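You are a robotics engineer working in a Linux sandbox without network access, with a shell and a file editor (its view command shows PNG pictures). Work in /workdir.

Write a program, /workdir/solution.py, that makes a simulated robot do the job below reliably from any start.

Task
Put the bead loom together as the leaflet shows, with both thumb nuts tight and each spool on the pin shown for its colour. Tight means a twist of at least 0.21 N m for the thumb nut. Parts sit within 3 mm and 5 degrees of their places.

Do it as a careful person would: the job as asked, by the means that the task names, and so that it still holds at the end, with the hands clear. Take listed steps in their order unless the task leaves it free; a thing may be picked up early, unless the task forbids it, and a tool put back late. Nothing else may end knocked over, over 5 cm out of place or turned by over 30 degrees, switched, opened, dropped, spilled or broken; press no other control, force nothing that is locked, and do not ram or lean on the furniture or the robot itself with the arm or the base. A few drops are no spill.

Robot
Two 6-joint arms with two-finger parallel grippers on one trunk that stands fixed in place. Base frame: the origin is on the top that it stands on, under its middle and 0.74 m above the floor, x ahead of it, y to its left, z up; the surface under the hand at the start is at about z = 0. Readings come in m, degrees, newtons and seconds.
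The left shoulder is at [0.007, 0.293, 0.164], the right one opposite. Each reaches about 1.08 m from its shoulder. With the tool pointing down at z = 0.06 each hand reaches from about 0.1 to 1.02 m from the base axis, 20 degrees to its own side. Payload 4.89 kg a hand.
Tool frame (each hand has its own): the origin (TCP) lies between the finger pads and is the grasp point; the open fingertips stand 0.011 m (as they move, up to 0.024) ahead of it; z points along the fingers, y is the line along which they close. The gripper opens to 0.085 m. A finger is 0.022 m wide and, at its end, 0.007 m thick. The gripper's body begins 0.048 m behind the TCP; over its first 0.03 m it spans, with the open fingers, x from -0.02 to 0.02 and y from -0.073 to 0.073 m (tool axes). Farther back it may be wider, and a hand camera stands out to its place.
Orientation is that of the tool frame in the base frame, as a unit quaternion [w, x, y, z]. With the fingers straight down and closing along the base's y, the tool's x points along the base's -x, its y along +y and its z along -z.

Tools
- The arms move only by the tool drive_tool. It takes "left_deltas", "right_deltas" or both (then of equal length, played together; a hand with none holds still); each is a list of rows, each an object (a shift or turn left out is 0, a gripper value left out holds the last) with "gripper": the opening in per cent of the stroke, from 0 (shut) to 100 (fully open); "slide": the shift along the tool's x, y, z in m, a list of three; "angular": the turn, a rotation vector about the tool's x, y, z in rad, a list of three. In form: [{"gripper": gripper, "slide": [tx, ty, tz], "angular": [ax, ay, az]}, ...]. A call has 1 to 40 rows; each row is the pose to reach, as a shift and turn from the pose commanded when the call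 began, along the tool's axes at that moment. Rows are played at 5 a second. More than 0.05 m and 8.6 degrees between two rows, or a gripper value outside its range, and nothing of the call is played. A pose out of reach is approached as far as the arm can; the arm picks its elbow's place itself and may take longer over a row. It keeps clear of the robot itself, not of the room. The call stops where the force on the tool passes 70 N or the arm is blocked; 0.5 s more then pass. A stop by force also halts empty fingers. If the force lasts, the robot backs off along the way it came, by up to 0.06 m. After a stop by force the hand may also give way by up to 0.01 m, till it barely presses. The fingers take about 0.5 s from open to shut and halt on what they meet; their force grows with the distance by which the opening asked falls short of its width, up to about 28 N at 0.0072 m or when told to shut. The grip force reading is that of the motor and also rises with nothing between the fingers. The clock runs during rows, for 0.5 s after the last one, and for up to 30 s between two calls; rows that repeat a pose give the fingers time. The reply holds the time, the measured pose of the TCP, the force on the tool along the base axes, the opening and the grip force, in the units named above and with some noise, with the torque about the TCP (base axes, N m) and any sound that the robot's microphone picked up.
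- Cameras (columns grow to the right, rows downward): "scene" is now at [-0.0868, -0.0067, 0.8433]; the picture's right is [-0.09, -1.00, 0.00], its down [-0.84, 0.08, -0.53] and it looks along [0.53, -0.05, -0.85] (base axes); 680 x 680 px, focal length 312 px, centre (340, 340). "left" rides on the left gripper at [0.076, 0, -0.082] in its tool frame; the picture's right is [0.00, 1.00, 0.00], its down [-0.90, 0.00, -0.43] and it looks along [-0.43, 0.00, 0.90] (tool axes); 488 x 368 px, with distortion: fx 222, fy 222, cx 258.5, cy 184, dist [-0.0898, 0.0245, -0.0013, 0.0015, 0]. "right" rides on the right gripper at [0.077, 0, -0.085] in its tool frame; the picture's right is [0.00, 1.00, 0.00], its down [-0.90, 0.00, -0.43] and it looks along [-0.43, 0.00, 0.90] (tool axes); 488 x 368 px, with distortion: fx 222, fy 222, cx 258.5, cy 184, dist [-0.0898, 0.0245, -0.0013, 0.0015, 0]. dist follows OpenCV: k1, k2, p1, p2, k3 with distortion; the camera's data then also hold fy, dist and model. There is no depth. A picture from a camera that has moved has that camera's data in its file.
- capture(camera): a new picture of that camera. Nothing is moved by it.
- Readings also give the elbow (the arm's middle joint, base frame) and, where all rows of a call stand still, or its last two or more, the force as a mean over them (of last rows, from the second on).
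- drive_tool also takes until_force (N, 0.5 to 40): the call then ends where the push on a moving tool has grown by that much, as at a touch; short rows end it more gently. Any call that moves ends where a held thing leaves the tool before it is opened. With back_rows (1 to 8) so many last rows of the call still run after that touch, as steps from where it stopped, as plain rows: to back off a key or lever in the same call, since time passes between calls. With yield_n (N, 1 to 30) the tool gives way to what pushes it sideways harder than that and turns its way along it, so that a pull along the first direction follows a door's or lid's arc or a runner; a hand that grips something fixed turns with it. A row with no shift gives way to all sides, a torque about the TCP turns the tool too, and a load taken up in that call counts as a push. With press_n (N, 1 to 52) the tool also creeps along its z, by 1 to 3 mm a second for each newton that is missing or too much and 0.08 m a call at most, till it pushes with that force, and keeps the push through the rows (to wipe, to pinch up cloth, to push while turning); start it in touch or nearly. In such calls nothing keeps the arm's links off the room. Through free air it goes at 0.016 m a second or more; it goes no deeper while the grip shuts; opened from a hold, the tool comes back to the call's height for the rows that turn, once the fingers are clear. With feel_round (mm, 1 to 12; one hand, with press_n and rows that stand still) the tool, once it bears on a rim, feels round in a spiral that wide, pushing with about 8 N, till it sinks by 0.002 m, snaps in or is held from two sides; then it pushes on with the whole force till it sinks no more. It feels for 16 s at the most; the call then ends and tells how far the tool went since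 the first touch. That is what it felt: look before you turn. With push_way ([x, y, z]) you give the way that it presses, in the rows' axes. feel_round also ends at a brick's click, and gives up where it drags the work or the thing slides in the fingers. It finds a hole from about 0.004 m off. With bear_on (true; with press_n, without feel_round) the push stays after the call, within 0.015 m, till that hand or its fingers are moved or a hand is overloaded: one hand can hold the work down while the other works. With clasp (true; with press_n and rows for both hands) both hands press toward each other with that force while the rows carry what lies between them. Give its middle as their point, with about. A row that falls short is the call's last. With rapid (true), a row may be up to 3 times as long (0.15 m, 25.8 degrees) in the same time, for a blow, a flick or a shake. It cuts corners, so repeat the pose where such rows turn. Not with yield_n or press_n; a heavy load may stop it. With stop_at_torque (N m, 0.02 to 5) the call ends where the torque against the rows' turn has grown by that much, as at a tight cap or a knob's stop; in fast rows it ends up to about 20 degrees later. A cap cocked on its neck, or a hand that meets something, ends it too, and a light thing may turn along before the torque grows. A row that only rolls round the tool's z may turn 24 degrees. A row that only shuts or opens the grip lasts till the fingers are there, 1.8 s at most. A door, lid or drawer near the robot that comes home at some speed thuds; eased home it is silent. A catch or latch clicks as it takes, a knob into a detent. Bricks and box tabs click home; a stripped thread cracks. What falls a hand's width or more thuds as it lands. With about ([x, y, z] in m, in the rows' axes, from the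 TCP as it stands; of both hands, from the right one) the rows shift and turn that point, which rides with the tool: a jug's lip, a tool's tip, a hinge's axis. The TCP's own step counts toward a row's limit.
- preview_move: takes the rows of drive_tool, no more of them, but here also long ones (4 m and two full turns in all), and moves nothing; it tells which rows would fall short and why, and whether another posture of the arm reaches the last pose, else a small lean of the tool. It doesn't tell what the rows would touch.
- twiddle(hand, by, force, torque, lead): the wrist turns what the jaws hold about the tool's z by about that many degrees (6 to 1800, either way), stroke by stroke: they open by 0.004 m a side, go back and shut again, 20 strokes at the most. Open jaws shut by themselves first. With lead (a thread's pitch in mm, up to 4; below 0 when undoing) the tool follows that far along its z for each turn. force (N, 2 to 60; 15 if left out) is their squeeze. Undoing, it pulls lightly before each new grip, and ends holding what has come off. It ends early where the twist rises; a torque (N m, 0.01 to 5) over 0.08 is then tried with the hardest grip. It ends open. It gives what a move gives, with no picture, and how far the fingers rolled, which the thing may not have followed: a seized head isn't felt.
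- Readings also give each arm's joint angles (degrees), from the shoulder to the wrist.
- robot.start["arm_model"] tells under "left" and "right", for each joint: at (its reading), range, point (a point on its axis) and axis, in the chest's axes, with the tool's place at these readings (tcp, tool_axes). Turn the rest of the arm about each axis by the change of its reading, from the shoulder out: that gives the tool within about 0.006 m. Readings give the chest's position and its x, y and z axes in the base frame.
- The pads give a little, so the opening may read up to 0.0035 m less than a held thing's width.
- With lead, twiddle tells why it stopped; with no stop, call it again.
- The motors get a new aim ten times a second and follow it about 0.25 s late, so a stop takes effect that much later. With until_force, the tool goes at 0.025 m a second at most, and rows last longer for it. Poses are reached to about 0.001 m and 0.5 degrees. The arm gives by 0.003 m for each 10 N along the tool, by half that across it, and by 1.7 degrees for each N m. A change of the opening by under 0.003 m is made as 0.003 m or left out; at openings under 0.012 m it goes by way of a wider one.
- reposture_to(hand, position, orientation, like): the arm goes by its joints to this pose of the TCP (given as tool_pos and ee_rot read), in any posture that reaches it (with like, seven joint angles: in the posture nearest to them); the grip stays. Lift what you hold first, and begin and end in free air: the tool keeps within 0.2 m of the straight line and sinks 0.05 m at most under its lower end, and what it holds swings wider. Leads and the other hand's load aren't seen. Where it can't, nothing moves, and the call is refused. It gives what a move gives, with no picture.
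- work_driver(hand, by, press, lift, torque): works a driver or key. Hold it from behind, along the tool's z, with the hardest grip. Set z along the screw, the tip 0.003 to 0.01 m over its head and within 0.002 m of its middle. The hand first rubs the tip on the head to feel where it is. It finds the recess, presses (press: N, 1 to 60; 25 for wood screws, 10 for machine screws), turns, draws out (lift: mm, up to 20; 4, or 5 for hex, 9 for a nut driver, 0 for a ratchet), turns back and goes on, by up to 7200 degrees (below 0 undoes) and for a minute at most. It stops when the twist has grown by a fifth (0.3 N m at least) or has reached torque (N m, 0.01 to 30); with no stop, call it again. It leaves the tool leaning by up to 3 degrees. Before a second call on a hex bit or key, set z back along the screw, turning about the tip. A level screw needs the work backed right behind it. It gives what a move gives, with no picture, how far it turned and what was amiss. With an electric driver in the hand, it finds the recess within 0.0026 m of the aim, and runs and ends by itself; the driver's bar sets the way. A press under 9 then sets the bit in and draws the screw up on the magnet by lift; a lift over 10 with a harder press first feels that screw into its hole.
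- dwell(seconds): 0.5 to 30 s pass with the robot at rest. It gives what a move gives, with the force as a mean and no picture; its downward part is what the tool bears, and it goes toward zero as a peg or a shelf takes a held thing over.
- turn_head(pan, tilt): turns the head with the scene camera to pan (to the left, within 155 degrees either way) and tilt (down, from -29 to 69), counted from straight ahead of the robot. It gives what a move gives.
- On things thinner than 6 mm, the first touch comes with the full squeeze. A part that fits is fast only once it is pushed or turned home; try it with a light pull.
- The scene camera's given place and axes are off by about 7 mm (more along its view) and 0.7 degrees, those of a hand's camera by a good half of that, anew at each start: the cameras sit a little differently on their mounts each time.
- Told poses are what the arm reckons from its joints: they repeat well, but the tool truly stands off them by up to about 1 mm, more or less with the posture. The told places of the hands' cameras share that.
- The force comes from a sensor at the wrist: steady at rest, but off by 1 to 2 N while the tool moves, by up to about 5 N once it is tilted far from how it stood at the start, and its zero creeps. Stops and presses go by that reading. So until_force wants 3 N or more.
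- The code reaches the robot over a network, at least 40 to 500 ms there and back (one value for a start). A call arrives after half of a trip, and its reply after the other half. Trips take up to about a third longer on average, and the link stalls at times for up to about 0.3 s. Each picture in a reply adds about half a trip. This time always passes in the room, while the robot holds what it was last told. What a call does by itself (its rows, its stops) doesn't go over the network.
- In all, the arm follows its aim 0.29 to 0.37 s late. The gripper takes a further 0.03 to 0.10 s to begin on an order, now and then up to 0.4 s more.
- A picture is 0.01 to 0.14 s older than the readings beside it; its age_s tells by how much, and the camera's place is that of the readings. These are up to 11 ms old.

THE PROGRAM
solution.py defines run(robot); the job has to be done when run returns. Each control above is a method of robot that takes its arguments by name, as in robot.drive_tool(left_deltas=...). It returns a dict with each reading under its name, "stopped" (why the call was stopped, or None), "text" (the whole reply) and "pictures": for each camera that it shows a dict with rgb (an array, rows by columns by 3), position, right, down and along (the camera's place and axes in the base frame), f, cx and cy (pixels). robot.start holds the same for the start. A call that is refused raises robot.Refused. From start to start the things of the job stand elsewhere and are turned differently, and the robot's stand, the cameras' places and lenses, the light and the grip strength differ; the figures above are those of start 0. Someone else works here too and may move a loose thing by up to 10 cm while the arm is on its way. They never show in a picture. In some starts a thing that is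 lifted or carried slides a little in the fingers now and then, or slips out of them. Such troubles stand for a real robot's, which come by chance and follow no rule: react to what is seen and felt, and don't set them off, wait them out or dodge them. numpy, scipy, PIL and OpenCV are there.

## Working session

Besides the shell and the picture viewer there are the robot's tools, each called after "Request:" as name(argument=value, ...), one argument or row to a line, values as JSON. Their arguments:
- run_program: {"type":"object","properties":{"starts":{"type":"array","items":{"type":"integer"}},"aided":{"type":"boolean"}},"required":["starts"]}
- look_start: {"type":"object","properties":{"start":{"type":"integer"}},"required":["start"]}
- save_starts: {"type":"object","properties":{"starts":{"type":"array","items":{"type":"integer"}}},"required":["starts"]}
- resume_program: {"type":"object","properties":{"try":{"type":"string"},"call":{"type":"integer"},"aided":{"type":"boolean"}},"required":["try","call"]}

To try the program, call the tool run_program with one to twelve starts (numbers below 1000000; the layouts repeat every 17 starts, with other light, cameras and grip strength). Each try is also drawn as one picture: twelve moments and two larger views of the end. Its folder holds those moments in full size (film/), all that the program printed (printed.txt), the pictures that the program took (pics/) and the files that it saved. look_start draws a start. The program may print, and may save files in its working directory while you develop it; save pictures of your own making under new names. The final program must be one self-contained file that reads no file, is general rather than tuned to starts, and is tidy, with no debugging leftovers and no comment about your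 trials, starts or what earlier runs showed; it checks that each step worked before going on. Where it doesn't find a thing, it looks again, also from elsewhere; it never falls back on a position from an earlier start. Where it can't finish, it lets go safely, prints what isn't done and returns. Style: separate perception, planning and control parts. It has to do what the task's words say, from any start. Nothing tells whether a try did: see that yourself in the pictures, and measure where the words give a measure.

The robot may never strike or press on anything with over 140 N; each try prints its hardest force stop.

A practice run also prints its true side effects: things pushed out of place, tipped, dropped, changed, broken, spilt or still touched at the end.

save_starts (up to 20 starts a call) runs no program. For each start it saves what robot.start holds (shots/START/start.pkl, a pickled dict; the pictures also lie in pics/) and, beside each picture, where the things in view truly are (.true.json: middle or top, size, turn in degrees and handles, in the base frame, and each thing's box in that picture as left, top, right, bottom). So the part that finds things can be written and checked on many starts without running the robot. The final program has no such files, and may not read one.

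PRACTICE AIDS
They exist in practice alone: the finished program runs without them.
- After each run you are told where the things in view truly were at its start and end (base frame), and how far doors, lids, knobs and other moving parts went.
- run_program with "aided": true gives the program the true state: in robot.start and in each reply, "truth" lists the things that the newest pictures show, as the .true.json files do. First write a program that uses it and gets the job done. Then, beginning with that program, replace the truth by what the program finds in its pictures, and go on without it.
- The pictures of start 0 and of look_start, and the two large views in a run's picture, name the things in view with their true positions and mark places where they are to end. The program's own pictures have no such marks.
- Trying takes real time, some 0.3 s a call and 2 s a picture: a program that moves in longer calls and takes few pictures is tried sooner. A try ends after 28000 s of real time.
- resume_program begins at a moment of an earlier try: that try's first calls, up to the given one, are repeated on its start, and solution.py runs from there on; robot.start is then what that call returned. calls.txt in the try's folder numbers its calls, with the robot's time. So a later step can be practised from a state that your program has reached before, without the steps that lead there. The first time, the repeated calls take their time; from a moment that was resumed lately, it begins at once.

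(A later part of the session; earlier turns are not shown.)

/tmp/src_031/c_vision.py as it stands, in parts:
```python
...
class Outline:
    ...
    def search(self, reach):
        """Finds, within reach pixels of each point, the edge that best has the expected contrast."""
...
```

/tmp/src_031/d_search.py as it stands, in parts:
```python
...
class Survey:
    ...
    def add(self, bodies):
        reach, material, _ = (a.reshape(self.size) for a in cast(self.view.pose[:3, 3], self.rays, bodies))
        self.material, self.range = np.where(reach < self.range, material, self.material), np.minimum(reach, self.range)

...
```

Request:
run_program(
  starts=[138,139,140,141,142,143,144,145,146,147,148,149],
)

```text
start 138: the program ran to its end; ended at 929 s after 512 calls; force stops 0; side effects: none; picture: runs/031_start138/film.png
truly, at the start (base frame, m): loom bed middle [0.27, 0.01, 0.024], turned -110.0 degrees; end frame middle [0.385, 0.272, 0.044], turned 0.0 degrees; warp roller middle [0.385, 0.364, 0.021], turned -90.0 degrees; spring comb middle [0.385, 0.43, 0.025], turned -90.0 degrees; thread spool middle [0.264, 0.275, 0.027], turned -75.0 degrees; end frame middle [0.385, -0.242, 0.044], turned 0.0 degrees; warp roller middle [0.385, -0.334, 0.021], turned -90.0 degrees; spring comb middle [0.385, -0.4, 0.025], turned -90.0 degrees; thread spool middle [0.261, -0.311, 0.027], turned 119.0 degrees; bead dish middle [0.279, -0.372, 0.019], turned -90.0 degrees; thumb nut middle [0.279, 0.38, 0.017], turned 75.0 degrees; thumb nut middle [0.298, -0.213, 0.017], turned 21.0 degrees; leaflet middle [0.577, 0.009, 0.133], turned -89.0 degrees; parts board middle [0.345, 0.34, 0.009], turned -90.0 degrees; parts board middle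 [0.345, -0.31, 0.009], turned -90.0 degrees; leaflet middle [0.569, -0.315, 0.813], turned -90.0 degrees
truly, at the end (base frame, m): loom bed middle [0.272, -0.002, 0.024], turned -110.0 degrees; end frame middle [0.31, 0.107, 0.053], turned 71.0 degrees; warp roller middle [0.322, 0.136, 0.068], turned -109.0 degrees; spring comb middle [0.313, 0.113, 0.088], turned -109.0 degrees; thread spool middle [0.293, -0.049, 0.036], turned 177.0 degrees; end frame middle [0.233, -0.11, 0.053], turned -110.0 degrees; warp roller middle [0.223, -0.14, 0.068], turned 70.0 degrees; spring comb middle [0.232, -0.116, 0.088], turned 70.0 degrees; thread spool middle [0.318, 0.022, 0.036], turned -22.0 degrees; bead dish middle [0.249, 0.006, 0.028], turned -91.0 degrees; thumb nut middle [0.3, 0.078, 0.036], turned 2.0 degrees; thumb nut middle [0.243, -0.082, 0.036], turned -29.0 degrees; parts board middle [0.345, 0.339, 0.009], turned -90.0 degrees; parts board middle [0.345, -0.31, 0.009], turned -90.0 degrees
The left thumb nut is tight at 0.33 N m.
The right thumb nut is tight at 0.33 N m.
The loom is put together.

start 139: the program ran to its end; ended at 916 s after 466 calls; force stops 0; side effects: none; picture: runs/031_start139/film.png
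truly, at the start (base frame, m): loom bed middle [0.281, 0.016, 0.024], turned -53.0 degrees; end frame middle [0.406, 0.29, 0.044], turned -99.0 degrees; warp roller middle [0.242, 0.389, 0.02], turned -60.0 degrees; spring comb middle [0.385, 0.43, 0.025], turned -90.0 degrees; thread spool middle [0.243, 0.317, 0.027], turned -55.0 degrees; end frame middle [0.378, -0.26, 0.044], turned -3.0 degrees; warp roller middle [0.372, -0.351, 0.021], turned -93.0 degrees; spring comb middle [0.369, -0.417, 0.025], turned -93.0 degrees; thread spool middle [0.263, -0.296, 0.027], turned -93.0 degrees; bead dish middle [0.264, -0.383, 0.019], turned -93.0 degrees; thumb nut middle [0.309, 0.228, 0.017], turned 32.0 degrees; thumb nut middle [0.267, -0.236, 0.017], turned 87.0 degrees; leaflet middle [0.575, -0.024, 0.133], turned -91.0 degrees; parts board middle [0.334, -0.325, 0.009], turned -93.0 degrees
truly, at the end (base frame, m): loom bed middle [0.284, 0.017, 0.024], turned -56.0 degrees; end frame middle [0.22, 0.113, 0.053], turned 124.0 degrees; warp roller middle [0.203, 0.139, 0.068], turned -56.0 degrees; spring comb middle [0.216, 0.118, 0.088], turned -56.0 degrees; thread spool middle [0.335, 0.006, 0.036], turned -140.0 degrees; end frame middle [0.348, -0.077, 0.053], turned -56.0 degrees; warp roller middle [0.367, -0.103, 0.068], turned -56.0 degrees; spring comb middle [0.352, -0.083, 0.088], turned -56.0 degrees; thread spool middle [0.293, 0.068, 0.036], turned -149.0 degrees; bead dish middle [0.263, 0.004, 0.028], turned -45.0 degrees; thumb nut middle [0.236, 0.088, 0.036], turned -157.0 degrees; thumb nut middle [0.332, -0.053, 0.036], turned 3.0 degrees; parts board middle [0.345, 0.34, 0.009], turned -90.0 degrees; parts board middle [0.334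, -0.325, 0.009], turned -93.0 degrees
The left thumb nut is tight at 0.39 N m.
The right thumb nut is tight at 0.33 N m.
The loom is put together.

start 140: the program ran to its end; ended at 956 s after 466 calls; force stops 0; side effects: none; picture: runs/031_start140/film.png
truly, at the start (base frame, m): loom bed middle [0.171, 0.065, 0.024], turned 104.0 degrees; end frame middle [0.286, 0.322, 0.044], turned 0.0 degrees; warp roller middle [0.286, 0.414, 0.021], turned -90.0 degrees; spring comb middle [0.286, 0.48, 0.025], turned -90.0 degrees; end frame middle [0.285, -0.192, 0.044], turned 0.0 degrees; warp roller middle [0.285, -0.284, 0.021], turned -90.0 degrees; spring comb middle [0.285, -0.35, 0.025], turned -90.0 degrees; thread spool middle [0.16, -0.225, 0.027], turned -72.0 degrees; bead dish middle [0.179, -0.322, 0.019], turned -90.0 degrees; thumb nut middle [0.312, 0.198, 0.008], turned 123.0 degrees; thumb nut middle [0.191, -0.16, 0.017], turned -55.0 degrees; leaflet middle [0.47, 0.065, 0.133], turned -90.0 degrees; parts board middle [0.245, -0.26, 0.009], turned -90.0 degrees
truly, at the end (base frame, m): loom bed middle [0.177, 0.064, 0.024], turned 104.0 degrees; end frame middle [0.15, 0.176, 0.053], turned 103.0 degrees; warp roller middle [0.143, 0.207, 0.068], turned 103.0 degrees; spring comb middle [0.148, 0.183, 0.088], turned 104.0 degrees; thread spool middle [0.133, 0.093, 0.036], turned 65.0 degrees; end frame middle [0.204, -0.048, 0.053], turned -77.0 degrees; warp roller middle [0.211, -0.079, 0.068], turned -77.0 degrees; spring comb middle [0.205, -0.055, 0.088], turned 103.0 degrees; thread spool middle [0.15, 0.018, 0.036], turned -164.0 degrees; bead dish middle [0.2, 0.07, 0.028], turned -107.0 degrees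; thumb nut middle [0.156, 0.147, 0.036], turned -68.0 degrees; thumb nut middle [0.197, -0.018, 0.036], turned 74.0 degrees; parts board middle [0.247, 0.39, 0.009], turned -90.0 degrees; parts board middle [0.245, -0.26, 0.009], turned -90.0 degrees; leaflet middle [0.47, 0.065, 0.133], turned -90.0 degrees
The right thumb nut is tight at 0.43 N m.
The left thumb nut is tight at 0.43 N m.
The loom is put together.

start 141: the program ran to its end; ended at 950 s after 432 calls; force stops 0; side effects: none; picture: runs/031_start141/film.png
truly, at the start (base frame, m): loom bed middle [0.33, -0.045, 0.024], turned -86.0 degrees; end frame middle [0.445, 0.226, 0.044], turned 56.0 degrees; warp roller middle [0.342, 0.302, 0.021], turned -12.0 degrees; spring comb middle [0.435, 0.38, 0.025], turned -90.0 degrees; thread spool middle [0.476, 0.114, 0.018], turned -26.0 degrees; end frame middle [0.435, -0.292, 0.044], turned 0.0 degrees; warp roller middle [0.435, -0.384, 0.021], turned -90.0 degrees; spring comb middle [0.435, -0.45, 0.025], turned -90.0 degrees; thread spool middle [0.347, -0.356, 0.027], turned 86.0 degrees; bead dish middle [0.329, -0.422, 0.019], turned -90.0 degrees; thumb nut middle [0.342, 0.201, 0.017], turned 135.0 degrees; thumb nut middle [0.306, -0.279, 0.017], turned 86.0 degrees; leaflet middle [0.62, -0.035, 0.133], turned -90.0 degrees; parts board middle [0.395, 0.29, 0.009], turned -90.0 degrees; parts board middle [0.395, -0.36, 0.009], turned -90.0 degrees
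truly, at the end (base frame, m): loom bed middle [0.335, -0.044, 0.024], turned -87.0 degrees; end frame middle [0.329, 0.071, 0.053], turned 94.0 degrees; warp roller middle [0.327, 0.103, 0.068], turned -86.0 degrees; spring comb middle [0.329, 0.078, 0.088], turned -86.0 degrees; thread spool middle [0.374, -0.08, 0.036], turned -113.0 degrees; end frame middle [0.341, -0.158, 0.053], turned -87.0 degrees; warp roller middle [0.343, -0.19, 0.068], turned -87.0 degrees; spring comb middle [0.342, -0.165, 0.088], turned -87.0 degrees; thread spool middle [0.369, -0.004, 0.036], turned -47.0 degrees; bead dish middle [0.311, -0.044, 0.028], turned -126.0 degrees; thumb nut middle [0.33, 0.041, 0.036], turned -165.0 degrees; thumb nut middle [0.34, -0.129, 0.036], turned -31.0 degrees; parts board middle [0.395, -0.36, 0.009], turned -90.0 degrees; parts board middle [0.395, 0.29, 0.009], turned -90.0 degrees
The left thumb nut is tight at 0.43 N m.
The right thumb nut is tight at 0.36 N m.
The loom is put together.

start 142: the program ran to its end; ended at 856 s after 457 calls; force stops 0; side effects: none; picture: runs/031_start142/film.png
truly, at the start (base frame, m): loom bed middle [0.268, -0.026, 0.024], turned -94.0 degrees; end frame middle [0.335, 0.222, 0.044], turned 0.0 degrees; warp roller middle [0.335, 0.314, 0.021], turned -90.0 degrees; spring comb middle [0.335, 0.38, 0.025], turned -90.0 degrees; thread spool middle [0.191, 0.357, 0.027], turned 172.0 degrees; end frame middle [0.359, -0.281, 0.044], turned -81.0 degrees; warp roller middle [0.335, -0.384, 0.021], turned -90.0 degrees; spring comb middle [0.335, -0.45, 0.025], turned -90.0 degrees; thread spool middle [0.226, -0.353, 0.027], turned -102.0 degrees; bead dish middle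 [0.229, -0.422, 0.019], turned -90.0 degrees; thumb nut middle [0.196, 0.263, 0.017], turned 167.0 degrees; thumb nut middle [0.207, -0.242, 0.017], turned -127.0 degrees; leaflet middle [0.529, -0.032, 0.133], turned -89.0 degrees; parts board middle [0.295, -0.36, 0.009], turned -90.0 degrees; parts board middle [0.295, 0.29, 0.009], turned -90.0 degrees
truly, at the end (base frame, m): loom bed middle [0.272, -0.019, 0.024], turned -96.0 degrees; end frame middle [0.285, 0.096, 0.053], turned 84.0 degrees; warp roller middle [0.289, 0.127, 0.068], turned -96.0 degrees; spring comb middle [0.286, 0.102, 0.088], turned -96.0 degrees; thread spool middle [0.304, -0.061, 0.036], turned -30.0 degrees; end frame middle [0.26, -0.133, 0.053], turned -96.0 degrees; warp roller middle [0.258, -0.164, 0.068], turned 84.0 degrees; spring comb middle [0.26, -0.14, 0.088], turned 84.0 degrees; thread spool middle [0.313, 0.015, 0.036], turned 56.0 degrees; bead dish middle [0.248, -0.016, 0.028], turned 71.0 degrees; thumb nut middle [0.281, 0.066, 0.036], turned -126.0 degrees; thumb nut middle [0.263, -0.103, 0.036], turned -91.0 degrees; parts board middle [0.295, -0.358, 0.009], turned -90.0 degrees; parts board middle [0.295, 0.291, 0.009], turned -90.0 degrees; leaflet middle [0.529, -0.032, 0.133], turned -89.0 degrees
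The left thumb nut is tight at 0.47 N m.
The right thumb nut is tight at 0.44 N m.
The loom is put together.

start 143: the program ran to its end; ended at 1048 s after 502 calls; force stops 0; side effects: none; picture: runs/031_start143/film.png
truly, at the start (base frame, m): loom bed middle [0.232, -0.035, 0.024], turned -87.0 degrees; end frame middle [0.285, 0.222, 0.044], turned 0.0 degrees; warp roller middle [0.285, 0.314, 0.021], turned -90.0 degrees; spring comb middle [0.285, 0.38, 0.025], turned -90.0 degrees; thread spool middle [0.18, 0.324, 0.027], turned 76.0 degrees; end frame middle [0.286, -0.292, 0.044], turned 0.0 degrees; warp roller middle [0.322, -0.425, 0.02], turned 94.0 degrees; spring comb middle [0.286, -0.45, 0.025], turned -90.0 degrees; thread spool middle [0.196, -0.359, 0.027], turned -113.0 degrees; thumb nut middle [0.15, 0.256, 0.017], turned 135.0 degrees; thumb nut middle [0.188, -0.287, 0.017], turned -178.0 degrees; leaflet middle [0.481, -0.022, 0.133], turned -90.0 degrees; parts board middle [0.246, -0.36, 0.009], turned -90.0 degrees
truly, at the end (base frame, m): loom bed middle [0.236, -0.031, 0.024], turned -88.0 degrees; end frame middle [0.232, 0.084, 0.053], turned 92.0 degrees; warp roller middle [0.232, 0.115, 0.068], turned 92.0 degrees; spring comb middle [0.232, 0.09, 0.088], turned 92.0 degrees; thread spool middle [0.274, -0.067, 0.036], turned -104.0 degrees; end frame middle [0.242, -0.145, 0.053], turned -88.0 degrees; warp roller middle [0.244, -0.177, 0.068], turned 92.0 degrees; spring comb middle [0.243, -0.152, 0.088], turned 92.0 degrees; thread spool middle [0.271, 0.009, 0.036], turned 75.0 degrees; bead dish middle [0.213, -0.032, 0.028], turned 13.0 degrees; thumb nut middle [0.233, 0.054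, 0.036], turned -28.0 degrees; thumb nut middle [0.24, -0.116, 0.036], turned 151.0 degrees; parts board middle [0.246, -0.36, 0.009], turned -90.0 degrees; parts board middle [0.245, 0.29, 0.009], turned -90.0 degrees; leaflet middle [0.481, -0.022, 0.133], turned -90.0 degrees
The left thumb nut is tight at 0.40 N m.
The right thumb nut is tight at 0.41 N m.
Trying again: there is no room to grip the roller that way.
The loom is put together.

start 144: the program ran to its end; ended at 872 s after 482 calls; force stops 0; side effects: none; picture: runs/031_start144/film.png
truly, at the start (base frame, m): loom bed middle [0.281, -0.074, 0.024], turned -89.0 degrees; end frame middle [0.383, 0.182, 0.044], turned 1.0 degrees; warp roller middle [0.273, 0.272, 0.02], turned 89.0 degrees; spring comb middle [0.38, 0.34, 0.025], turned -89.0 degrees; thread spool middle [0.308, 0.313, 0.027], turned 3.0 degrees; end frame middle [0.385, -0.342, 0.044], turned 0.0 degrees; warp roller middle [0.385, -0.434, 0.021], turned -90.0 degrees; spring comb middle [0.385, -0.5, 0.025], turned -90.0 degrees; thread spool middle [0.3, -0.403, 0.027], turned -101.0 degrees; bead dish middle [0.273, -0.46, 0.019], turned 76.0 degrees; thumb nut middle [0.42, 0.071, 0.008], turned 79.0 degrees; thumb nut middle [0.25, -0.305, 0.017], turned 134.0 degrees; leaflet middle [0.574, -0.079, 0.133], turned -90.0 degrees; parts board middle [0.345, -0.41, 0.009], turned -90.0 degrees; parts board middle [0.341, 0.249, 0.009], turned -89.0 degrees
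truly, at the end (base frame, m): loom bed middle [0.279, -0.063, 0.024], turned -90.0 degrees; end frame middle [0.28, 0.052, 0.053], turned 90.0 degrees; warp roller middle [0.281, 0.084, 0.068], turned -90.0 degrees; spring comb middle [0.281, 0.059, 0.088], turned -90.0 degrees; thread spool middle [0.316, -0.101, 0.036], turned -175.0 degrees; end frame middle [0.279, -0.178, 0.053], turned -90.0 degrees; warp roller middle [0.279, -0.21, 0.068], turned -90.0 degrees; spring comb middle [0.279, -0.185, 0.088], turned -90.0 degrees; thread spool middle [0.316, -0.025, 0.036], turned 156.0 degrees; bead dish middle [0.255, -0.062, 0.029], turned -149.0 degrees; thumb nut middle [0.279, 0.022, 0.036], turned 138.0 degrees; thumb nut middle [0.279, -0.148, 0.036], turned 151.0 degrees; parts board middle [0.345, -0.408, 0.009], turned -90.0 degrees; parts board middle [0.342, 0.25, 0.009], turned -89.0 degrees; leaflet middle [0.574, -0.079, 0.133], turned -90.0 degrees
The left thumb nut is tight at 0.37 N m.
The right thumb nut is tight at 0.36 N m.
Trying again: the blue spool is not where it was.
The loom is put together.

start 145: the program ran to its end; ended at 155 s after 114 calls; force stops 1, the hardest at 70 N; side effects: none; picture: runs/031_start145/film.png
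truly, at the start (base frame, m): loom bed middle [0.27, 0.053, 0.024], turned -84.0 degrees; end frame middle [0.335, 0.322, 0.044], turned 0.0 degrees; warp roller middle [0.335, 0.414, 0.021], turned -90.0 degrees; spring comb middle [0.335, 0.48, 0.025], turned -90.0 degrees; end frame middle [0.371, -0.215, 0.044], turned -172.0 degrees; warp roller middle [0.331, -0.289, 0.021], turned -87.0 degrees; spring comb middle [0.335, -0.355, 0.025], turned -87.0 degrees; thread spool middle [0.381, -0.072, 0.018], turned 48.0 degrees; bead dish middle [0.227, -0.333, 0.019], turned -87.0 degrees; thumb nut middle [0.228, 0.331, 0.017], turned -103.0 degrees; thumb nut middle [0.225, -0.195, 0.017], turned -61.0 degrees; leaflet middle [0.52, 0.065, 0.133], turned -90.0 degrees; parts board middle [0.289, -0.268, 0.009], turned -87.0 degrees; parts board middle [0.295, 0.39, 0.009], turned -90.0 degrees
truly, at the end (base frame, m): loom bed middle [0.268, 0.042, 0.024], turned -84.0 degrees; end frame middle [0.355, 0.379, 0.044], turned -6.0 degrees; warp roller middle [0.346, 0.466, 0.021], turned -87.0 degrees; spring comb middle [0.343, 0.531, 0.025], turned -87.0 degrees; thread spool middle [0.241, 0.465, 0.027], turned 163.0 degrees; end frame middle [0.369, -0.226, 0.044], turned 178.0 degrees; warp roller middle [0.33, -0.289, 0.021], turned -87.0 degrees; spring comb middle [0.334, -0.355, 0.025], turned -87.0 degrees; bead dish middle [0.227, -0.334, 0.019], turned -87.0 degrees; thumb nut middle [0.245, 0.375, 0.017], turned -100.0 degrees; thumb nut middle [0.225, -0.196, 0.017], turned -61.0 degrees; parts board middle [0.307, 0.439, 0.009], turned -87.0 degrees; parts board middle [0.289, -0.268, 0.009], turned -87.0 degrees; leaflet middle [0.418,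 0.02, 0.052], turned 14.0 degrees
Giving up: the bed or the leaflet cannot be made out.
Not done: the whole loom

start 146: the program ran to its end; ended at 935 s after 480 calls; force stops 0; side effects: none; picture: runs/031_start146/film.png
truly, at the start (base frame, m): loom bed middle [0.321, -0.095, 0.024], turned 94.0 degrees; end frame middle [0.423, 0.173, 0.044], turned 169.0 degrees; warp roller middle [0.432, 0.263, 0.021], turned -89.0 degrees; spring comb middle [0.431, 0.329, 0.025], turned -89.0 degrees; thread spool middle [0.346, 0.307, 0.027], turned 49.0 degrees; end frame middle [0.435, -0.342, 0.044], turned 0.0 degrees; warp roller middle [0.438, -0.47, 0.021], turned -87.0 degrees; spring comb middle [0.435, -0.5, 0.025], turned -90.0 degrees; thread spool middle [0.357, -0.381, 0.027], turned 79.0 degrees; bead dish middle [0.329, -0.472, 0.019], turned -90.0 degrees; thumb nut middle [0.313, 0.246, 0.017], turned 6.0 degrees; thumb nut middle [0.349, -0.322, 0.017], turned 111.0 degrees; leaflet middle [0.621, -0.036, 0.133], turned -91.0 degrees; parts board middle [0.395, -0.41, 0.009], turned -90.0 degrees; parts board middle [0.393, 0.238, 0.009], turned -89.0 degrees
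truly, at the end (base frame, m): loom bed middle [0.334, -0.098, 0.024], turned 89.0 degrees; end frame middle [0.336, 0.017, 0.053], turned 90.0 degrees; warp roller middle [0.335, 0.048, 0.068], turned 90.0 degrees; spring comb middle [0.335, 0.023, 0.088], turned -90.0 degrees; thread spool middle [0.299, -0.06, 0.036], turned 92.0 degrees; end frame middle [0.334, -0.213, 0.053], turned -91.0 degrees; warp roller middle [0.333, -0.244, 0.068], turned -91.0 degrees; spring comb middle [0.333, -0.219, 0.088], turned -91.0 degrees; thread spool middle [0.299, -0.136, 0.036], turned 165.0 degrees; bead dish middle [0.359, -0.099, 0.028], turned -1.0 degrees; thumb nut middle [0.335, -0.013, 0.036], turned 63.0 degrees; thumb nut middle [0.334, -0.183, 0.036], turned -27.0 degrees; parts board middle [0.395, -0.41, 0.009], turned -90.0 degrees; parts board middle [0.393, 0.238, 0.009], turned -89.0 degrees
The right thumb nut is tight at 0.45 N m.
The left thumb nut is tight at 0.38 N m.
Trying again: the comb is not where it was.
The loom is put together.

start 147: the program ran to its end; ended at 1012 s after 461 calls; force stops 0; side effects: none; picture: runs/031_start147/film.png
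truly, at the start (base frame, m): loom bed middle [0.237, -0.039, 0.024], turned -94.0 degrees; end frame middle [0.341, 0.237, 0.044], turned -65.0 degrees; warp roller middle [0.194, 0.356, 0.02], turned 55.0 degrees; spring comb middle [0.335, 0.38, 0.025], turned -90.0 degrees; thread spool middle [0.347, 0.124, 0.018], turned 129.0 degrees; end frame middle [0.335, -0.292, 0.044], turned 0.0 degrees; warp roller middle [0.335, -0.384, 0.021], turned -90.0 degrees; spring comb middle [0.335, -0.45, 0.025], turned -90.0 degrees; thread spool middle [0.215, -0.318, 0.027], turned -156.0 degrees; bead dish middle [0.229, -0.422, 0.019], turned -90.0 degrees; thumb nut middle [0.195, 0.213, 0.017], turned -156.0 degrees; thumb nut middle [0.223, -0.275, 0.017], turned 90.0 degrees; parts board middle [0.295, -0.36, 0.009], turned -90.0 degrees; leaflet middle [0.524, -0.067, 0.133], turned -88.0 degrees
truly, at the end (base frame, m): loom bed middle [0.244, -0.035, 0.024], turned -95.0 degrees; end frame middle [0.253, 0.079, 0.053], turned 85.0 degrees; warp roller middle [0.257, 0.11, 0.068], turned 85.0 degrees; spring comb middle [0.255, 0.085, 0.088], turned -95.0 degrees; thread spool middle [0.277, -0.076, 0.036], turned 38.0 degrees; end frame middle [0.235, -0.149, 0.053], turned -95.0 degrees; warp roller middle [0.233, -0.181, 0.068], turned -95.0 degrees; spring comb middle [0.235, -0.156, 0.088], turned 85.0 degrees; thread spool middle [0.283, 0.0, 0.036], turned -116.0 degrees; bead dish middle [0.22, -0.033, 0.028], turned 72.0 degrees; thumb nut middle [0.251, 0.049, 0.036], turned -115.0 degrees; thumb nut middle [0.237, -0.12, 0.036], turned 114.0 degrees; parts board middle [0.295, -0.359, 0.009], turned -90.0 degrees; parts board middle [0.295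, 0.29, 0.009], turned -90.0 degrees; leaflet middle [0.524, -0.067, 0.133], turned -88.0 degrees
The left thumb nut is tight at 0.40 N m.
The right thumb nut is tight at 0.42 N m.
Trying again: there is no room to grip the roller that way.
The loom is put together.

start 148: the program ran to its end; ended at 951 s after 474 calls; force stops 0; side effects: none; picture: runs/031_start148/film.png
truly, at the start (base frame, m): loom bed middle [0.255, -0.024, 0.024], turned 103.0 degrees; end frame middle [0.301, 0.216, 0.044], turned 176.0 degrees; warp roller middle [0.335, 0.314, 0.021], turned -90.0 degrees; spring comb middle [0.335, 0.38, 0.025], turned -90.0 degrees; thread spool middle [0.209, 0.216, 0.027], turned 157.0 degrees; end frame middle [0.335, -0.292, 0.044], turned 0.0 degrees; warp roller middle [0.335, -0.384, 0.021], turned -90.0 degrees; spring comb middle [0.335, -0.45, 0.025], turned -90.0 degrees; thread spool middle [0.236, -0.35, 0.027], turned 70.0 degrees; thumb nut middle [0.243, 0.348, 0.017], turned -124.0 degrees; thumb nut middle [0.205, -0.232, 0.013], turned -34.0 degrees; leaflet middle [0.526, -0.054, 0.133], turned -90.0 degrees; parts board middle [0.295, -0.36, 0.009], turned -90.0 degrees; leaflet middle [0.519, -0.365, 0.813], turned -90.0 degrees
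truly, at the end (base frame, m): loom bed middle [0.257, -0.024, 0.024], turned 102.0 degrees; end frame middle [0.233, 0.088, 0.053], turned 102.0 degrees; warp roller middle [0.226, 0.12, 0.068], turned 102.0 degrees; spring comb middle [0.231, 0.095, 0.088], turned -78.0 degrees; thread spool middle [0.213, 0.007, 0.036], turned -116.0 degrees; end frame middle [0.28, -0.136, 0.053], turned -78.0 degrees; warp roller middle [0.287, -0.167, 0.068], turned -78.0 degrees; spring comb middle [0.281, -0.142, 0.088], turned -78.0 degrees; thread spool middle [0.229, -0.068, 0.036], turned -88.0 degrees; bead dish middle [0.28, -0.018, 0.028], turned -88.0 degrees; thumb nut middle [0.239, 0.06, 0.036], turned 170.0 degrees; thumb nut middle [0.274, -0.107, 0.036], turned 143.0 degrees; parts board middle [0.295, -0.36, 0.009], turned -90.0 degrees; parts board middle [0.295, 0.29, 0.009], turned -90.0 degrees; leaflet middle [0.526, -0.054, 0.133], turned -90.0 degrees; club t-shirt middle [0.242, 0.739, 0.04], its own corners (two of the hem, then the upper outer ends) [[0.23, 0.775, 0.006], [0.216, 0.751, 0.006], [0.261, 0.667, 0.005], [0.176, 0.841, 0.005]], the middle of its top edge [0.269, 0.796, 0.008], 19% lying open
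The right thumb nut is tight at 0.42 N m.
Trying again: there is no room to grip the nut that way.
The left thumb nut is tight at 0.42 N m.
The loom is put together.

start 149: the program ran to its end; ended at 1012 s after 475 calls; force stops 0; side effects: none; picture: runs/031_start149/film.png
truly, at the start (base frame, m): loom bed middle [0.244, -0.024, 0.024], turned -91.0 degrees; end frame middle [0.335, 0.222, 0.044], turned 0.0 degrees; warp roller middle [0.335, 0.314, 0.021], turned -90.0 degrees; spring comb middle [0.335, 0.38, 0.025], turned -90.0 degrees; thread spool middle [0.2, 0.362, 0.027], turned 125.0 degrees; end frame middle [0.332, -0.284, 0.044], turned -1.0 degrees; warp roller middle [0.331, -0.376, 0.021], turned -91.0 degrees; spring comb middle [0.329, -0.442, 0.025], turned -91.0 degrees; thread spool middle [0.22, -0.325, 0.027], turned -91.0 degrees; thumb nut middle [0.198, 0.281, 0.017], turned -88.0 degrees; thumb nut middle [0.221, -0.265, 0.017], turned 89.0 degrees; leaflet middle [0.529, -0.066, 0.133], turned -90.0 degrees; parts board middle [0.291, -0.351, 0.009], turned -91.0 degrees; parts board middle [0.295, 0.29, 0.009], turned -90.0 degrees
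truly, at the end (base frame, m): loom bed middle [0.248, -0.021, 0.024], turned -93.0 degrees; end frame middle [0.254, 0.094, 0.053], turned 87.0 degrees; warp roller middle [0.256, 0.126, 0.068], turned -93.0 degrees; spring comb middle [0.255, 0.101, 0.088], turned 87.0 degrees; thread spool middle [0.281, -0.06, 0.036], turned 40.0 degrees; end frame middle [0.241, -0.135, 0.053], turned -94.0 degrees; warp roller middle [0.24, -0.167, 0.068], turned -94.0 degrees; spring comb middle [0.241, -0.142, 0.088], turned 86.0 degrees; thread spool middle [0.286, 0.016, 0.036], turned -177.0 degrees; bead dish middle [0.223, -0.02, 0.028], turned 129.0 degrees; thumb nut middle [0.253, 0.064, 0.036], turned -136.0 degrees; thumb nut middle [0.243, -0.105, 0.036], turned 114.0 degrees; parts board middle [0.291, -0.352, 0.009], turned -91.0 degrees; parts board middle [0.295, 0.29, 0.009], turned -90.0 degrees; leaflet middle [0.529, -0.066, 0.133], turned -90.0 degrees; club t-shirt middle [0.241, 0.739, 0.04], its own corners (two of the hem, then the upper outer ends) [[0.23, 0.775, 0.006], [0.216, 0.751, 0.006], [0.26, 0.667, 0.005], [0.176, 0.842, 0.005]], the middle of its top edge [0.269, 0.796, 0.008], 19% lying open
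The left thumb nut is tight at 0.41 N m.
The right thumb nut is tight at 0.45 N m.
Trying again: the left arm was stopped: stopped in row 35 (left hand): the held thing left the tool; the commanded pose is now the measured one.
The loom is put together.
```

```bash
cd /workdir; head -24 runs/031_start145/calls.txt | tr '\n' ';'; ls runs/031_start145/pics | grep png | head -12 | tr '\n' ' '; ls runs/031_start145/film; python3 - <<'E'
import json,glob
for f in sorted(glob.glob('/workdir/runs/031_start145/pics/*.json'))[:9]:
    d=json.load(open(f)); print(f[-16:],{k:([round(x,3) for x in v] if isinstance(v,list) else v) for k,v in d.items() if k in('position','along','right')})
E
```

```text
1 2.0 s drive_tool;2 3.6 s drive_tool;3 3.8 s preview_move;4 5.6 s drive_tool;5 5.7 s preview_move;6 7.0 s drive_tool;7 7.2 s preview_move;8 9.0 s drive_tool;9 9.2 s capture;10 9.5 s preview_move;11 11.9 s drive_tool;12 12.0 s capture;13 12.3 s preview_move;14 14.7 s drive_tool;15 14.8 s capture;16 15.1 s preview_move;17 18.3 s drive_tool;18 18.5 s capture;19 18.7 s preview_move;20 21.0 s drive_tool;21 21.1 s capture;22 21.4 s preview_move;23 25.4 s drive_tool;24 25.6 s preview_move;000_left.png 000_right.png 000_scene.png 010_left.png 014_left.png 017_left.png 021_left.png 024_left.png 030_right.png 034_right.png 037_right.png 041_right.png 00_0s.png
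01_12s.png
02_25s.png
03_38s.png
04_52s.png
05_64s.png
06_77s.png
07_95s.png
08_108s.png
09_121s.png
10_136s.png
11_155s.png
cs/000_left.json {'position': [0.514, 0.169, 0.339], 'right': [0.001, 1.0, 0.002], 'along': [0.431, 0.001, -0.902]}
s/000_right.json {'position': [0.422, -0.259, 0.388], 'right': [0.002, 1.0, -0.0], 'along': [0.431, -0.001, -0.902]}
s/000_scene.json {'position': [-0.017, -0.029, 1.081], 'right': [0.254, -0.967, 0.0], 'along': [0.345, 0.09, -0.934]}
cs/010_left.json {'position': [0.175, 0.049, 0.335], 'right': [-0.001, 1.0, -0.0], 'along': [0.298, 0.0, -0.955]}
cs/014_left.json {'position': [0.267, 0.242, 0.288], 'right': [-0.965, 0.263, -0.005], 'along': [0.085, 0.291, -0.953]}
cs/017_left.json {'position': [0.234, 0.297, 0.249], 'right': [-0.173, 0.985, 0.004], 'along': [0.291, 0.055, -0.955]}
cs/021_left.json {'position': [0.253, 0.189, 0.286], 'right': [0.997, 0.082, -0.002], 'along': [0.022, -0.298, -0.954]}
cs/024_left.json {'position': [0.332, 0.359, 0.276], 'right': [0.572, -0.82, -0.004], 'along': [-0.244, -0.165, -0.956]}
s/030_right.json {'position': [0.175, -0.05, 0.334], 'right': [0.006, 1.0, 0.001], 'along': [0.302, -0.001, -0.953]}
```

View /workdir/runs/031_start145/film.png

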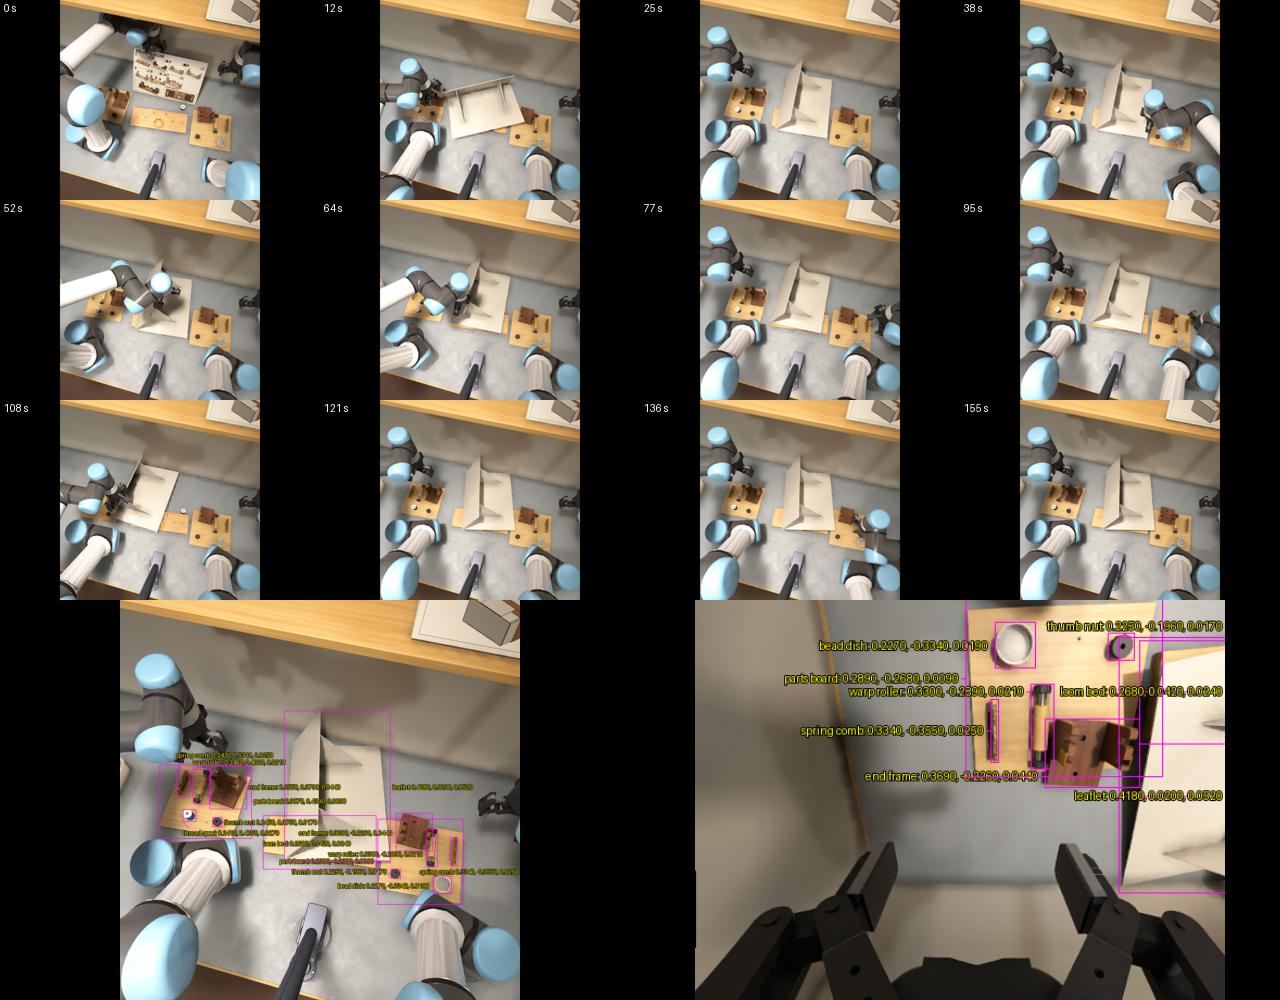

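Request:
save_starts(
  starts=[145],
)

```text
shots/145: start.pkl, pics/000_scene.true.json, pics/000_right.true.json, pics/000_left.true.json
```

```bash
cd /workdir; sed -n '/^def leaflet_shape/,/^def tip_reach/p' src/b_shapes.py; python3 - <<'E'
import json,glob,pickle,numpy as np,re
s=pickle.load(open('/workdir/shots/145/start.pkl','rb')); print({k:s[k] for k in s if 'tool_pos' in k or 'joint' in k or 'ee_rot' in k})
print([t for t in (lambda d:d if isinstance(d,list) else list(d.values())[0])(json.load(open('/workdir/shots/145/pics/000_scene.true.json'))) if 'leaflet' in str(t)][:1])
P={}
for f in glob.glob('/workdir/runs/*/pics/000_*t.json')+glob.glob('/workdir/shots/*/pics/000_*t.json'):
    if 'runs/029' in f or 'runs/030' in f: continue
    d=json.load(open(f)); n=int(re.search(r'(?:start|shots/)(\d+)',f).group(1))
    if abs(d['along'][2]+.902)<.02 and abs(d['right'][1]-1)<.02: P[n,f.split('_')[-1][0]]=np.add(d['position'],(.076,0,-.083))
for side in 'lr':
    A=np.array([v for k,v in P.items() if k[1]==side]); print(side,len(A),A.min(0).round(3),A.max(0).round(3))
for k,v in sorted(P.items(),key=lambda e:e[1][2])[:14]: print(k,v.round(3))
E
sed -n '/    def follow/,/    def feel_to/p' src/f_control.py | head -50
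```

```text
def leaflet_shape():
    """The origin is the middle of the front foot; the printed face looks towards -x and leans back by 30 degrees."""
    return Shape(8).prism([(0, 6.5), (4, 0), (193, 0), (149.5, 265)], -210, 210, "paper", "y")


def tip_reach(opening):
{'left_tool_pos': [0.5903, 0.1693, 0.2539], 'left_ee_rot': [0.0, 0.0, 1.0, 0.0], 'left_joint angles': [12.1, 12.0, 0.0, 90.4, 102.4, 90.0, 12.1], 'right_tool_pos': [0.4985, -0.2585, 0.3019], 'right_ee_rot': [0.0, 0.0, 1.0, -0.001], 'right_joint angles': [3.6, -5.7, 0.0, 102.0, 96.3, 90.1, 3.6]}
    def follow(self, legs, opening=None):
        """Drives along a route, halting at its corners; briskly where the hand is empty. The fingers open only once it is up."""
        if opening and opening > self.opening + 0.003 and distance(self.aim, legs[0][-1]) > 0.005:
            self.follow(legs[:1])
            legs = legs[1:]
        pace = (0.035, 7.5) if self.load else (0.06, 18)
        poses = [self.aim]
        for leg in legs:
            if mismatch(poses[-1], leg[-1]) > 0.1 * MM:
                poses += thinned(poses[-1], leg, *pace) + [leg[-1]]
        self.move(poses[1:] + [poses[-1]], opening, rapid=not self.load)

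    def allowing_for_sag(self, pose):
        """What to command so as to reach the pose, if the arm goes on missing its aim as it does now."""
        return pose @ inverse(self.pose) @ self.aim

    def feel_to(self, pose, force, step):Traceback (most recent call last):
  File "<stdin>", line 3, in <module>
TypeError: 'float' object is not iterable
```

View /workdir/runs/031_start145/film/00_0s.png

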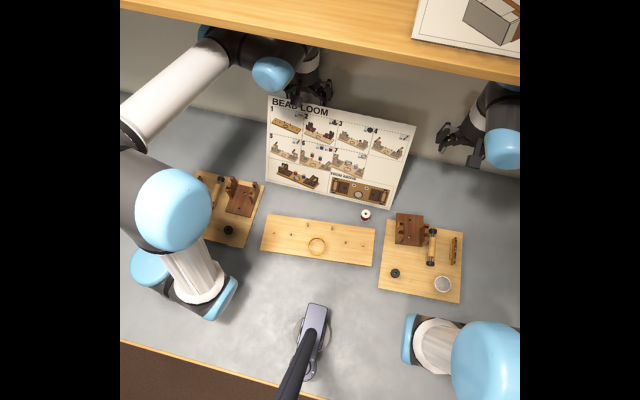

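```bash
cd /workdir; python3 - <<'E'
import json,glob,pickle,numpy as np,re
P={}
for f in glob.glob('/workdir/runs/*/pics/000_*t.json')+glob.glob('/workdir/shots/*/pics/000_*t.json'):
    if 'runs/029' in f or 'runs/030' in f: continue
    d=json.load(open(f)); n=int(re.search(r'(?:start|shots/)(\d+)',f).group(1))
    if abs(d['along'][2]+.902)<.02 and abs(d['right'][1]-1)<.02: P[n,f.split('_')[-1][0]]=np.add(d['position'],(.076,0,-.083))
    else: print('odd',f)
for side in 'lr':
    A=np.array([v for k,v in P.items() if k[1]==side]); print(side,len(A),A.min(0).round(3),A.max(0).round(3), np.percentile(A[:,2],[5,25,50,75,95]).round(3))
for k,v in sorted(P.items(),key=lambda e:e[1][2])[:16]: print(k,k[0]%17,v.round(3))
print([ (k,v.round(2).tolist()) for k,v in sorted(P.items(),key=lambda e:-e[1][0])[:5]])
print([ (k,v.round(2).tolist()) for k,v in sorted(P.items(),key=lambda e:-abs(e[1][1]))[:5]])
print([ (k,v.round(2).tolist()) for k,v in sorted(P.items(),key=lambda e:e[1][1]*(1 if e[0][1]=='l' else -1))[:6]])
print(sorted(round(float(P[n,'l'][1]-P[n,'r'][1]),3) for n,s in P if s=='l' and (n,'r') in P)[:6])
E
sed -n '/    def route/,/    def hold/p' src/e_plan.py | head -70; grep -n "^CRUISING\|CRUISING" src/e_plan.py | head -3
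```

```text
l 124 [ 0.383 -0.09   0.244] [0.643 0.273 0.352] [0.251 0.272 0.296 0.323 0.345]
r 124 [ 0.14  -0.672  0.242] [ 0.654 -0.17   0.352] [0.248 0.272 0.3   0.327 0.346]
(6, 'r') 6 [ 0.529 -0.532  0.242]
(67, 'l') 16 [0.465 0.089 0.244]
(147, 'r') 11 [ 0.373 -0.417  0.244]
(42, 'l') 8 [ 0.473 -0.03   0.244]
(25, 'r') 8 [ 0.46  -0.446  0.244]
(133, 'r') 14 [ 0.14  -0.657  0.245]
(62, 'r') 11 [ 0.464 -0.392  0.246]
(64, 'r') 13 [ 0.511 -0.51   0.247]
(121, 'r') 2 [ 0.557 -0.358  0.248]
(144, 'l') 8 [ 0.473 -0.024  0.248]
(114, 'l') 12 [0.473 0.004 0.249]
(85, 'l') 0 [0.47  0.054 0.249]
(19, 'l') 2 [0.536 0.166 0.25 ]
(94, 'r') 9 [ 0.49  -0.271  0.251]
(58, 'l') 7 [0.473 0.025 0.251]
(7, 'l') 7 [ 0.472 -0.04   0.253]
[((5, 'r'), [0.65, -0.42, 0.26]), ((27, 'l'), [0.64, 0.06, 0.26]), ((139, 'l'), [0.64, 0.09, 0.29]), ((122, 'r'), [0.62, -0.38, 0.3]), ((90, 'r'), [0.61, -0.45, 0.27])]
[((14, 'r'), [0.16, -0.67, 0.35]), ((116, 'r'), [0.16, -0.67, 0.27]), ((65, 'r'), [0.16, -0.67, 0.33]), ((134, 'r'), [0.28, -0.67, 0.3]), ((44, 'r'), [0.19, -0.67, 0.33])]
[((133, 'l'), [0.55, -0.09, 0.28]), ((65, 'l'), [0.47, -0.09, 0.32]), ((116, 'l'), [0.47, -0.08, 0.25]), ((100, 'l'), [0.47, -0.07, 0.28]), ((32, 'l'), [0.47, -0.06, 0.29]), ((66, 'l'), [0.38, -0.06, 0.31])]
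[0.242, 0.248, 0.258, 0.265, 0.284, 0.298]
    def route(self, start, goal, openings, load=None):
        """Three legs of poses, up, across and down, that lead from start to goal; None if there are none.

        The opening changes on the way across. The load is a held body, with its pose in the tool frame.
        Longer ways stay above any loose part, wherever it may be.
        """
        headroom, widest = 0.014 if load else 0.028, max(openings)

        def carried(pose, opening):
            return [hand_at(pose, opening)] + ([load.moved(pose @ load.pose)] if load else [])

        def gaps(pose, opening):
            bodies = carried(pose, opening)
            return np.array([min(self.room(body, headroom) for body in bodies), self.elbow_room(pose, bodies, 0.03)])

        def clear(poses, opening, needed):
            return all(np.all(gaps(pose, opening) >= needed - MM) for pose in poses[1::3] + poses[::3] + poses[2::3])

        at_start, at_goal = gaps(start, openings[0]), gaps(goal, openings[1])
        margins = (2 * AMPLE, np.clip(min(at_start[1], at_goal[1]), LEAST_SELF_GAP, SELF_GAP + 0.003)), (TIGHT + MM, LEAST_SELF_GAP)
        first, last = self.chain.posture(start), self.chain.posture(goal)
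        first[5] = np.clip(first[5], 0.1 - SPIN_LIMIT, SPIN_LIMIT - 0.1)
        shares = np.linspace(0, 1, int(max(np.abs(last - first)[[0, 3, 4, 5]].max() / 10, distance(start, goal) / 0.02)) + 2)
        cramped = [np.linalg.norm((pose[:3, 3] - self.chain.shoulder)[:2]) < 0.25 for pose in (start, goal)]
        choices = itertools.product(np.arange(0, 0.25, 0.015), (0, -0.04, 0.04, -0.08, 0.08, 0.14), (0, 0.03, 0.06)[:1 + 2 * any(cramped)])
        lowest = min(start[2, 3], goal[2, 3])
        if np.linalg.norm((goal - start)[:2, 3]) > 0.03:
            lowest = max(lowest, *(CRUISING + pose[2, 3] - body.bottom for pose in (start, goal) for body in carried(pose, widest)))
        choices = sorted(choices, key=lambda choice: np.abs(choice) @ (1, 1.5, 0.5))
        for margin, (lift, bend, outward) in itertools.product(margins, choices):
            floor = lowest + lift
            if floor > 0.31:
                continue
            postures = first + shares[:, None] * (last - first)
            postures[:, 1] += bend * np.sin(np.pi * shares) + outward * np.interp(shares, (0, 1), cramped)
            across = [self.chain.pose(posture) for posture in postures]
            for pose, share in zip(across, shares):
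                pose[2, 3] = max(floor, start[2, 3] + share * (goal[2, 3] - start[2, 3]))
            up, down = line_of_poses(start, across[0], 0.015), line_of_poses(across[-1], goal, 0.015)
            if (clear(across, widest, np.array([headroom, margin[1]])) and clear(up, openings[0], np.minimum(at_start, margin))
                    and clear(down, openings[1], np.minimum(at_goal, margin))):
                return up, across, down
        return None

    def roomy(self, pose, gap):
        """Whether the arm with its open hand keeps that gap to everything."""
        hand = hand_at(pose, STROKE)
        return self.room(hand, gap) >= gap and self.elbow_room(pose, [hand], gap) >= gap

    def viewpoint(self, target, span, yaw, pitches=(-8, 8)):
        """A free pose from which the camera sees the target, from about that side; None if there is none.

        Where it is cramped, the camera aims a little towards the middle of the table.
        """
        inward = unit(np.r_[TABLE_MIDDLE - target[:2], 0])
        for aside, change, pitch in itertools.product((0, 0.25, 0.5), (0, 25, -25, 50, -50), pitches):
            pose = looking_at(target + aside * span * inward, span, yaw + change, pitch)
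            if self.roomy(pose, 0.03):
                return pose
        return None

    def lets_pass(self, bodies, offsets, rub=0.0015):
        """Whether bodies can be shifted by each of the offsets, just clear of what they lie on, and at most brush a thing."""
        def gap(body, thing, offset):
            return body.moved(shift(*(offset + SKIM * Z)) @ body.pose).gap(thing, 0.002)

        return all(gap(body, thing, offset) >= min(gap(body, thing, 0), 0.001) - rub
                   for body, thing in itertools.product(bodies, self.things) for offset in offsets)

    def way_out(self, bodies):
11:STANDOFF, PARTING, SKIM, LIFT, HOVER, CRUISING = 0.045, 0.11, 0.0015, 0.025, 0.016, 0.1
143:            lowest = max(lowest, *(CRUISING + pose[2, 3] - body.bottom for pose in (start, goal) for body in carried(pose, widest)))
188:        rises = np.linspace(0 * Z, 0.7 * CRUISING * Z, 11)
```

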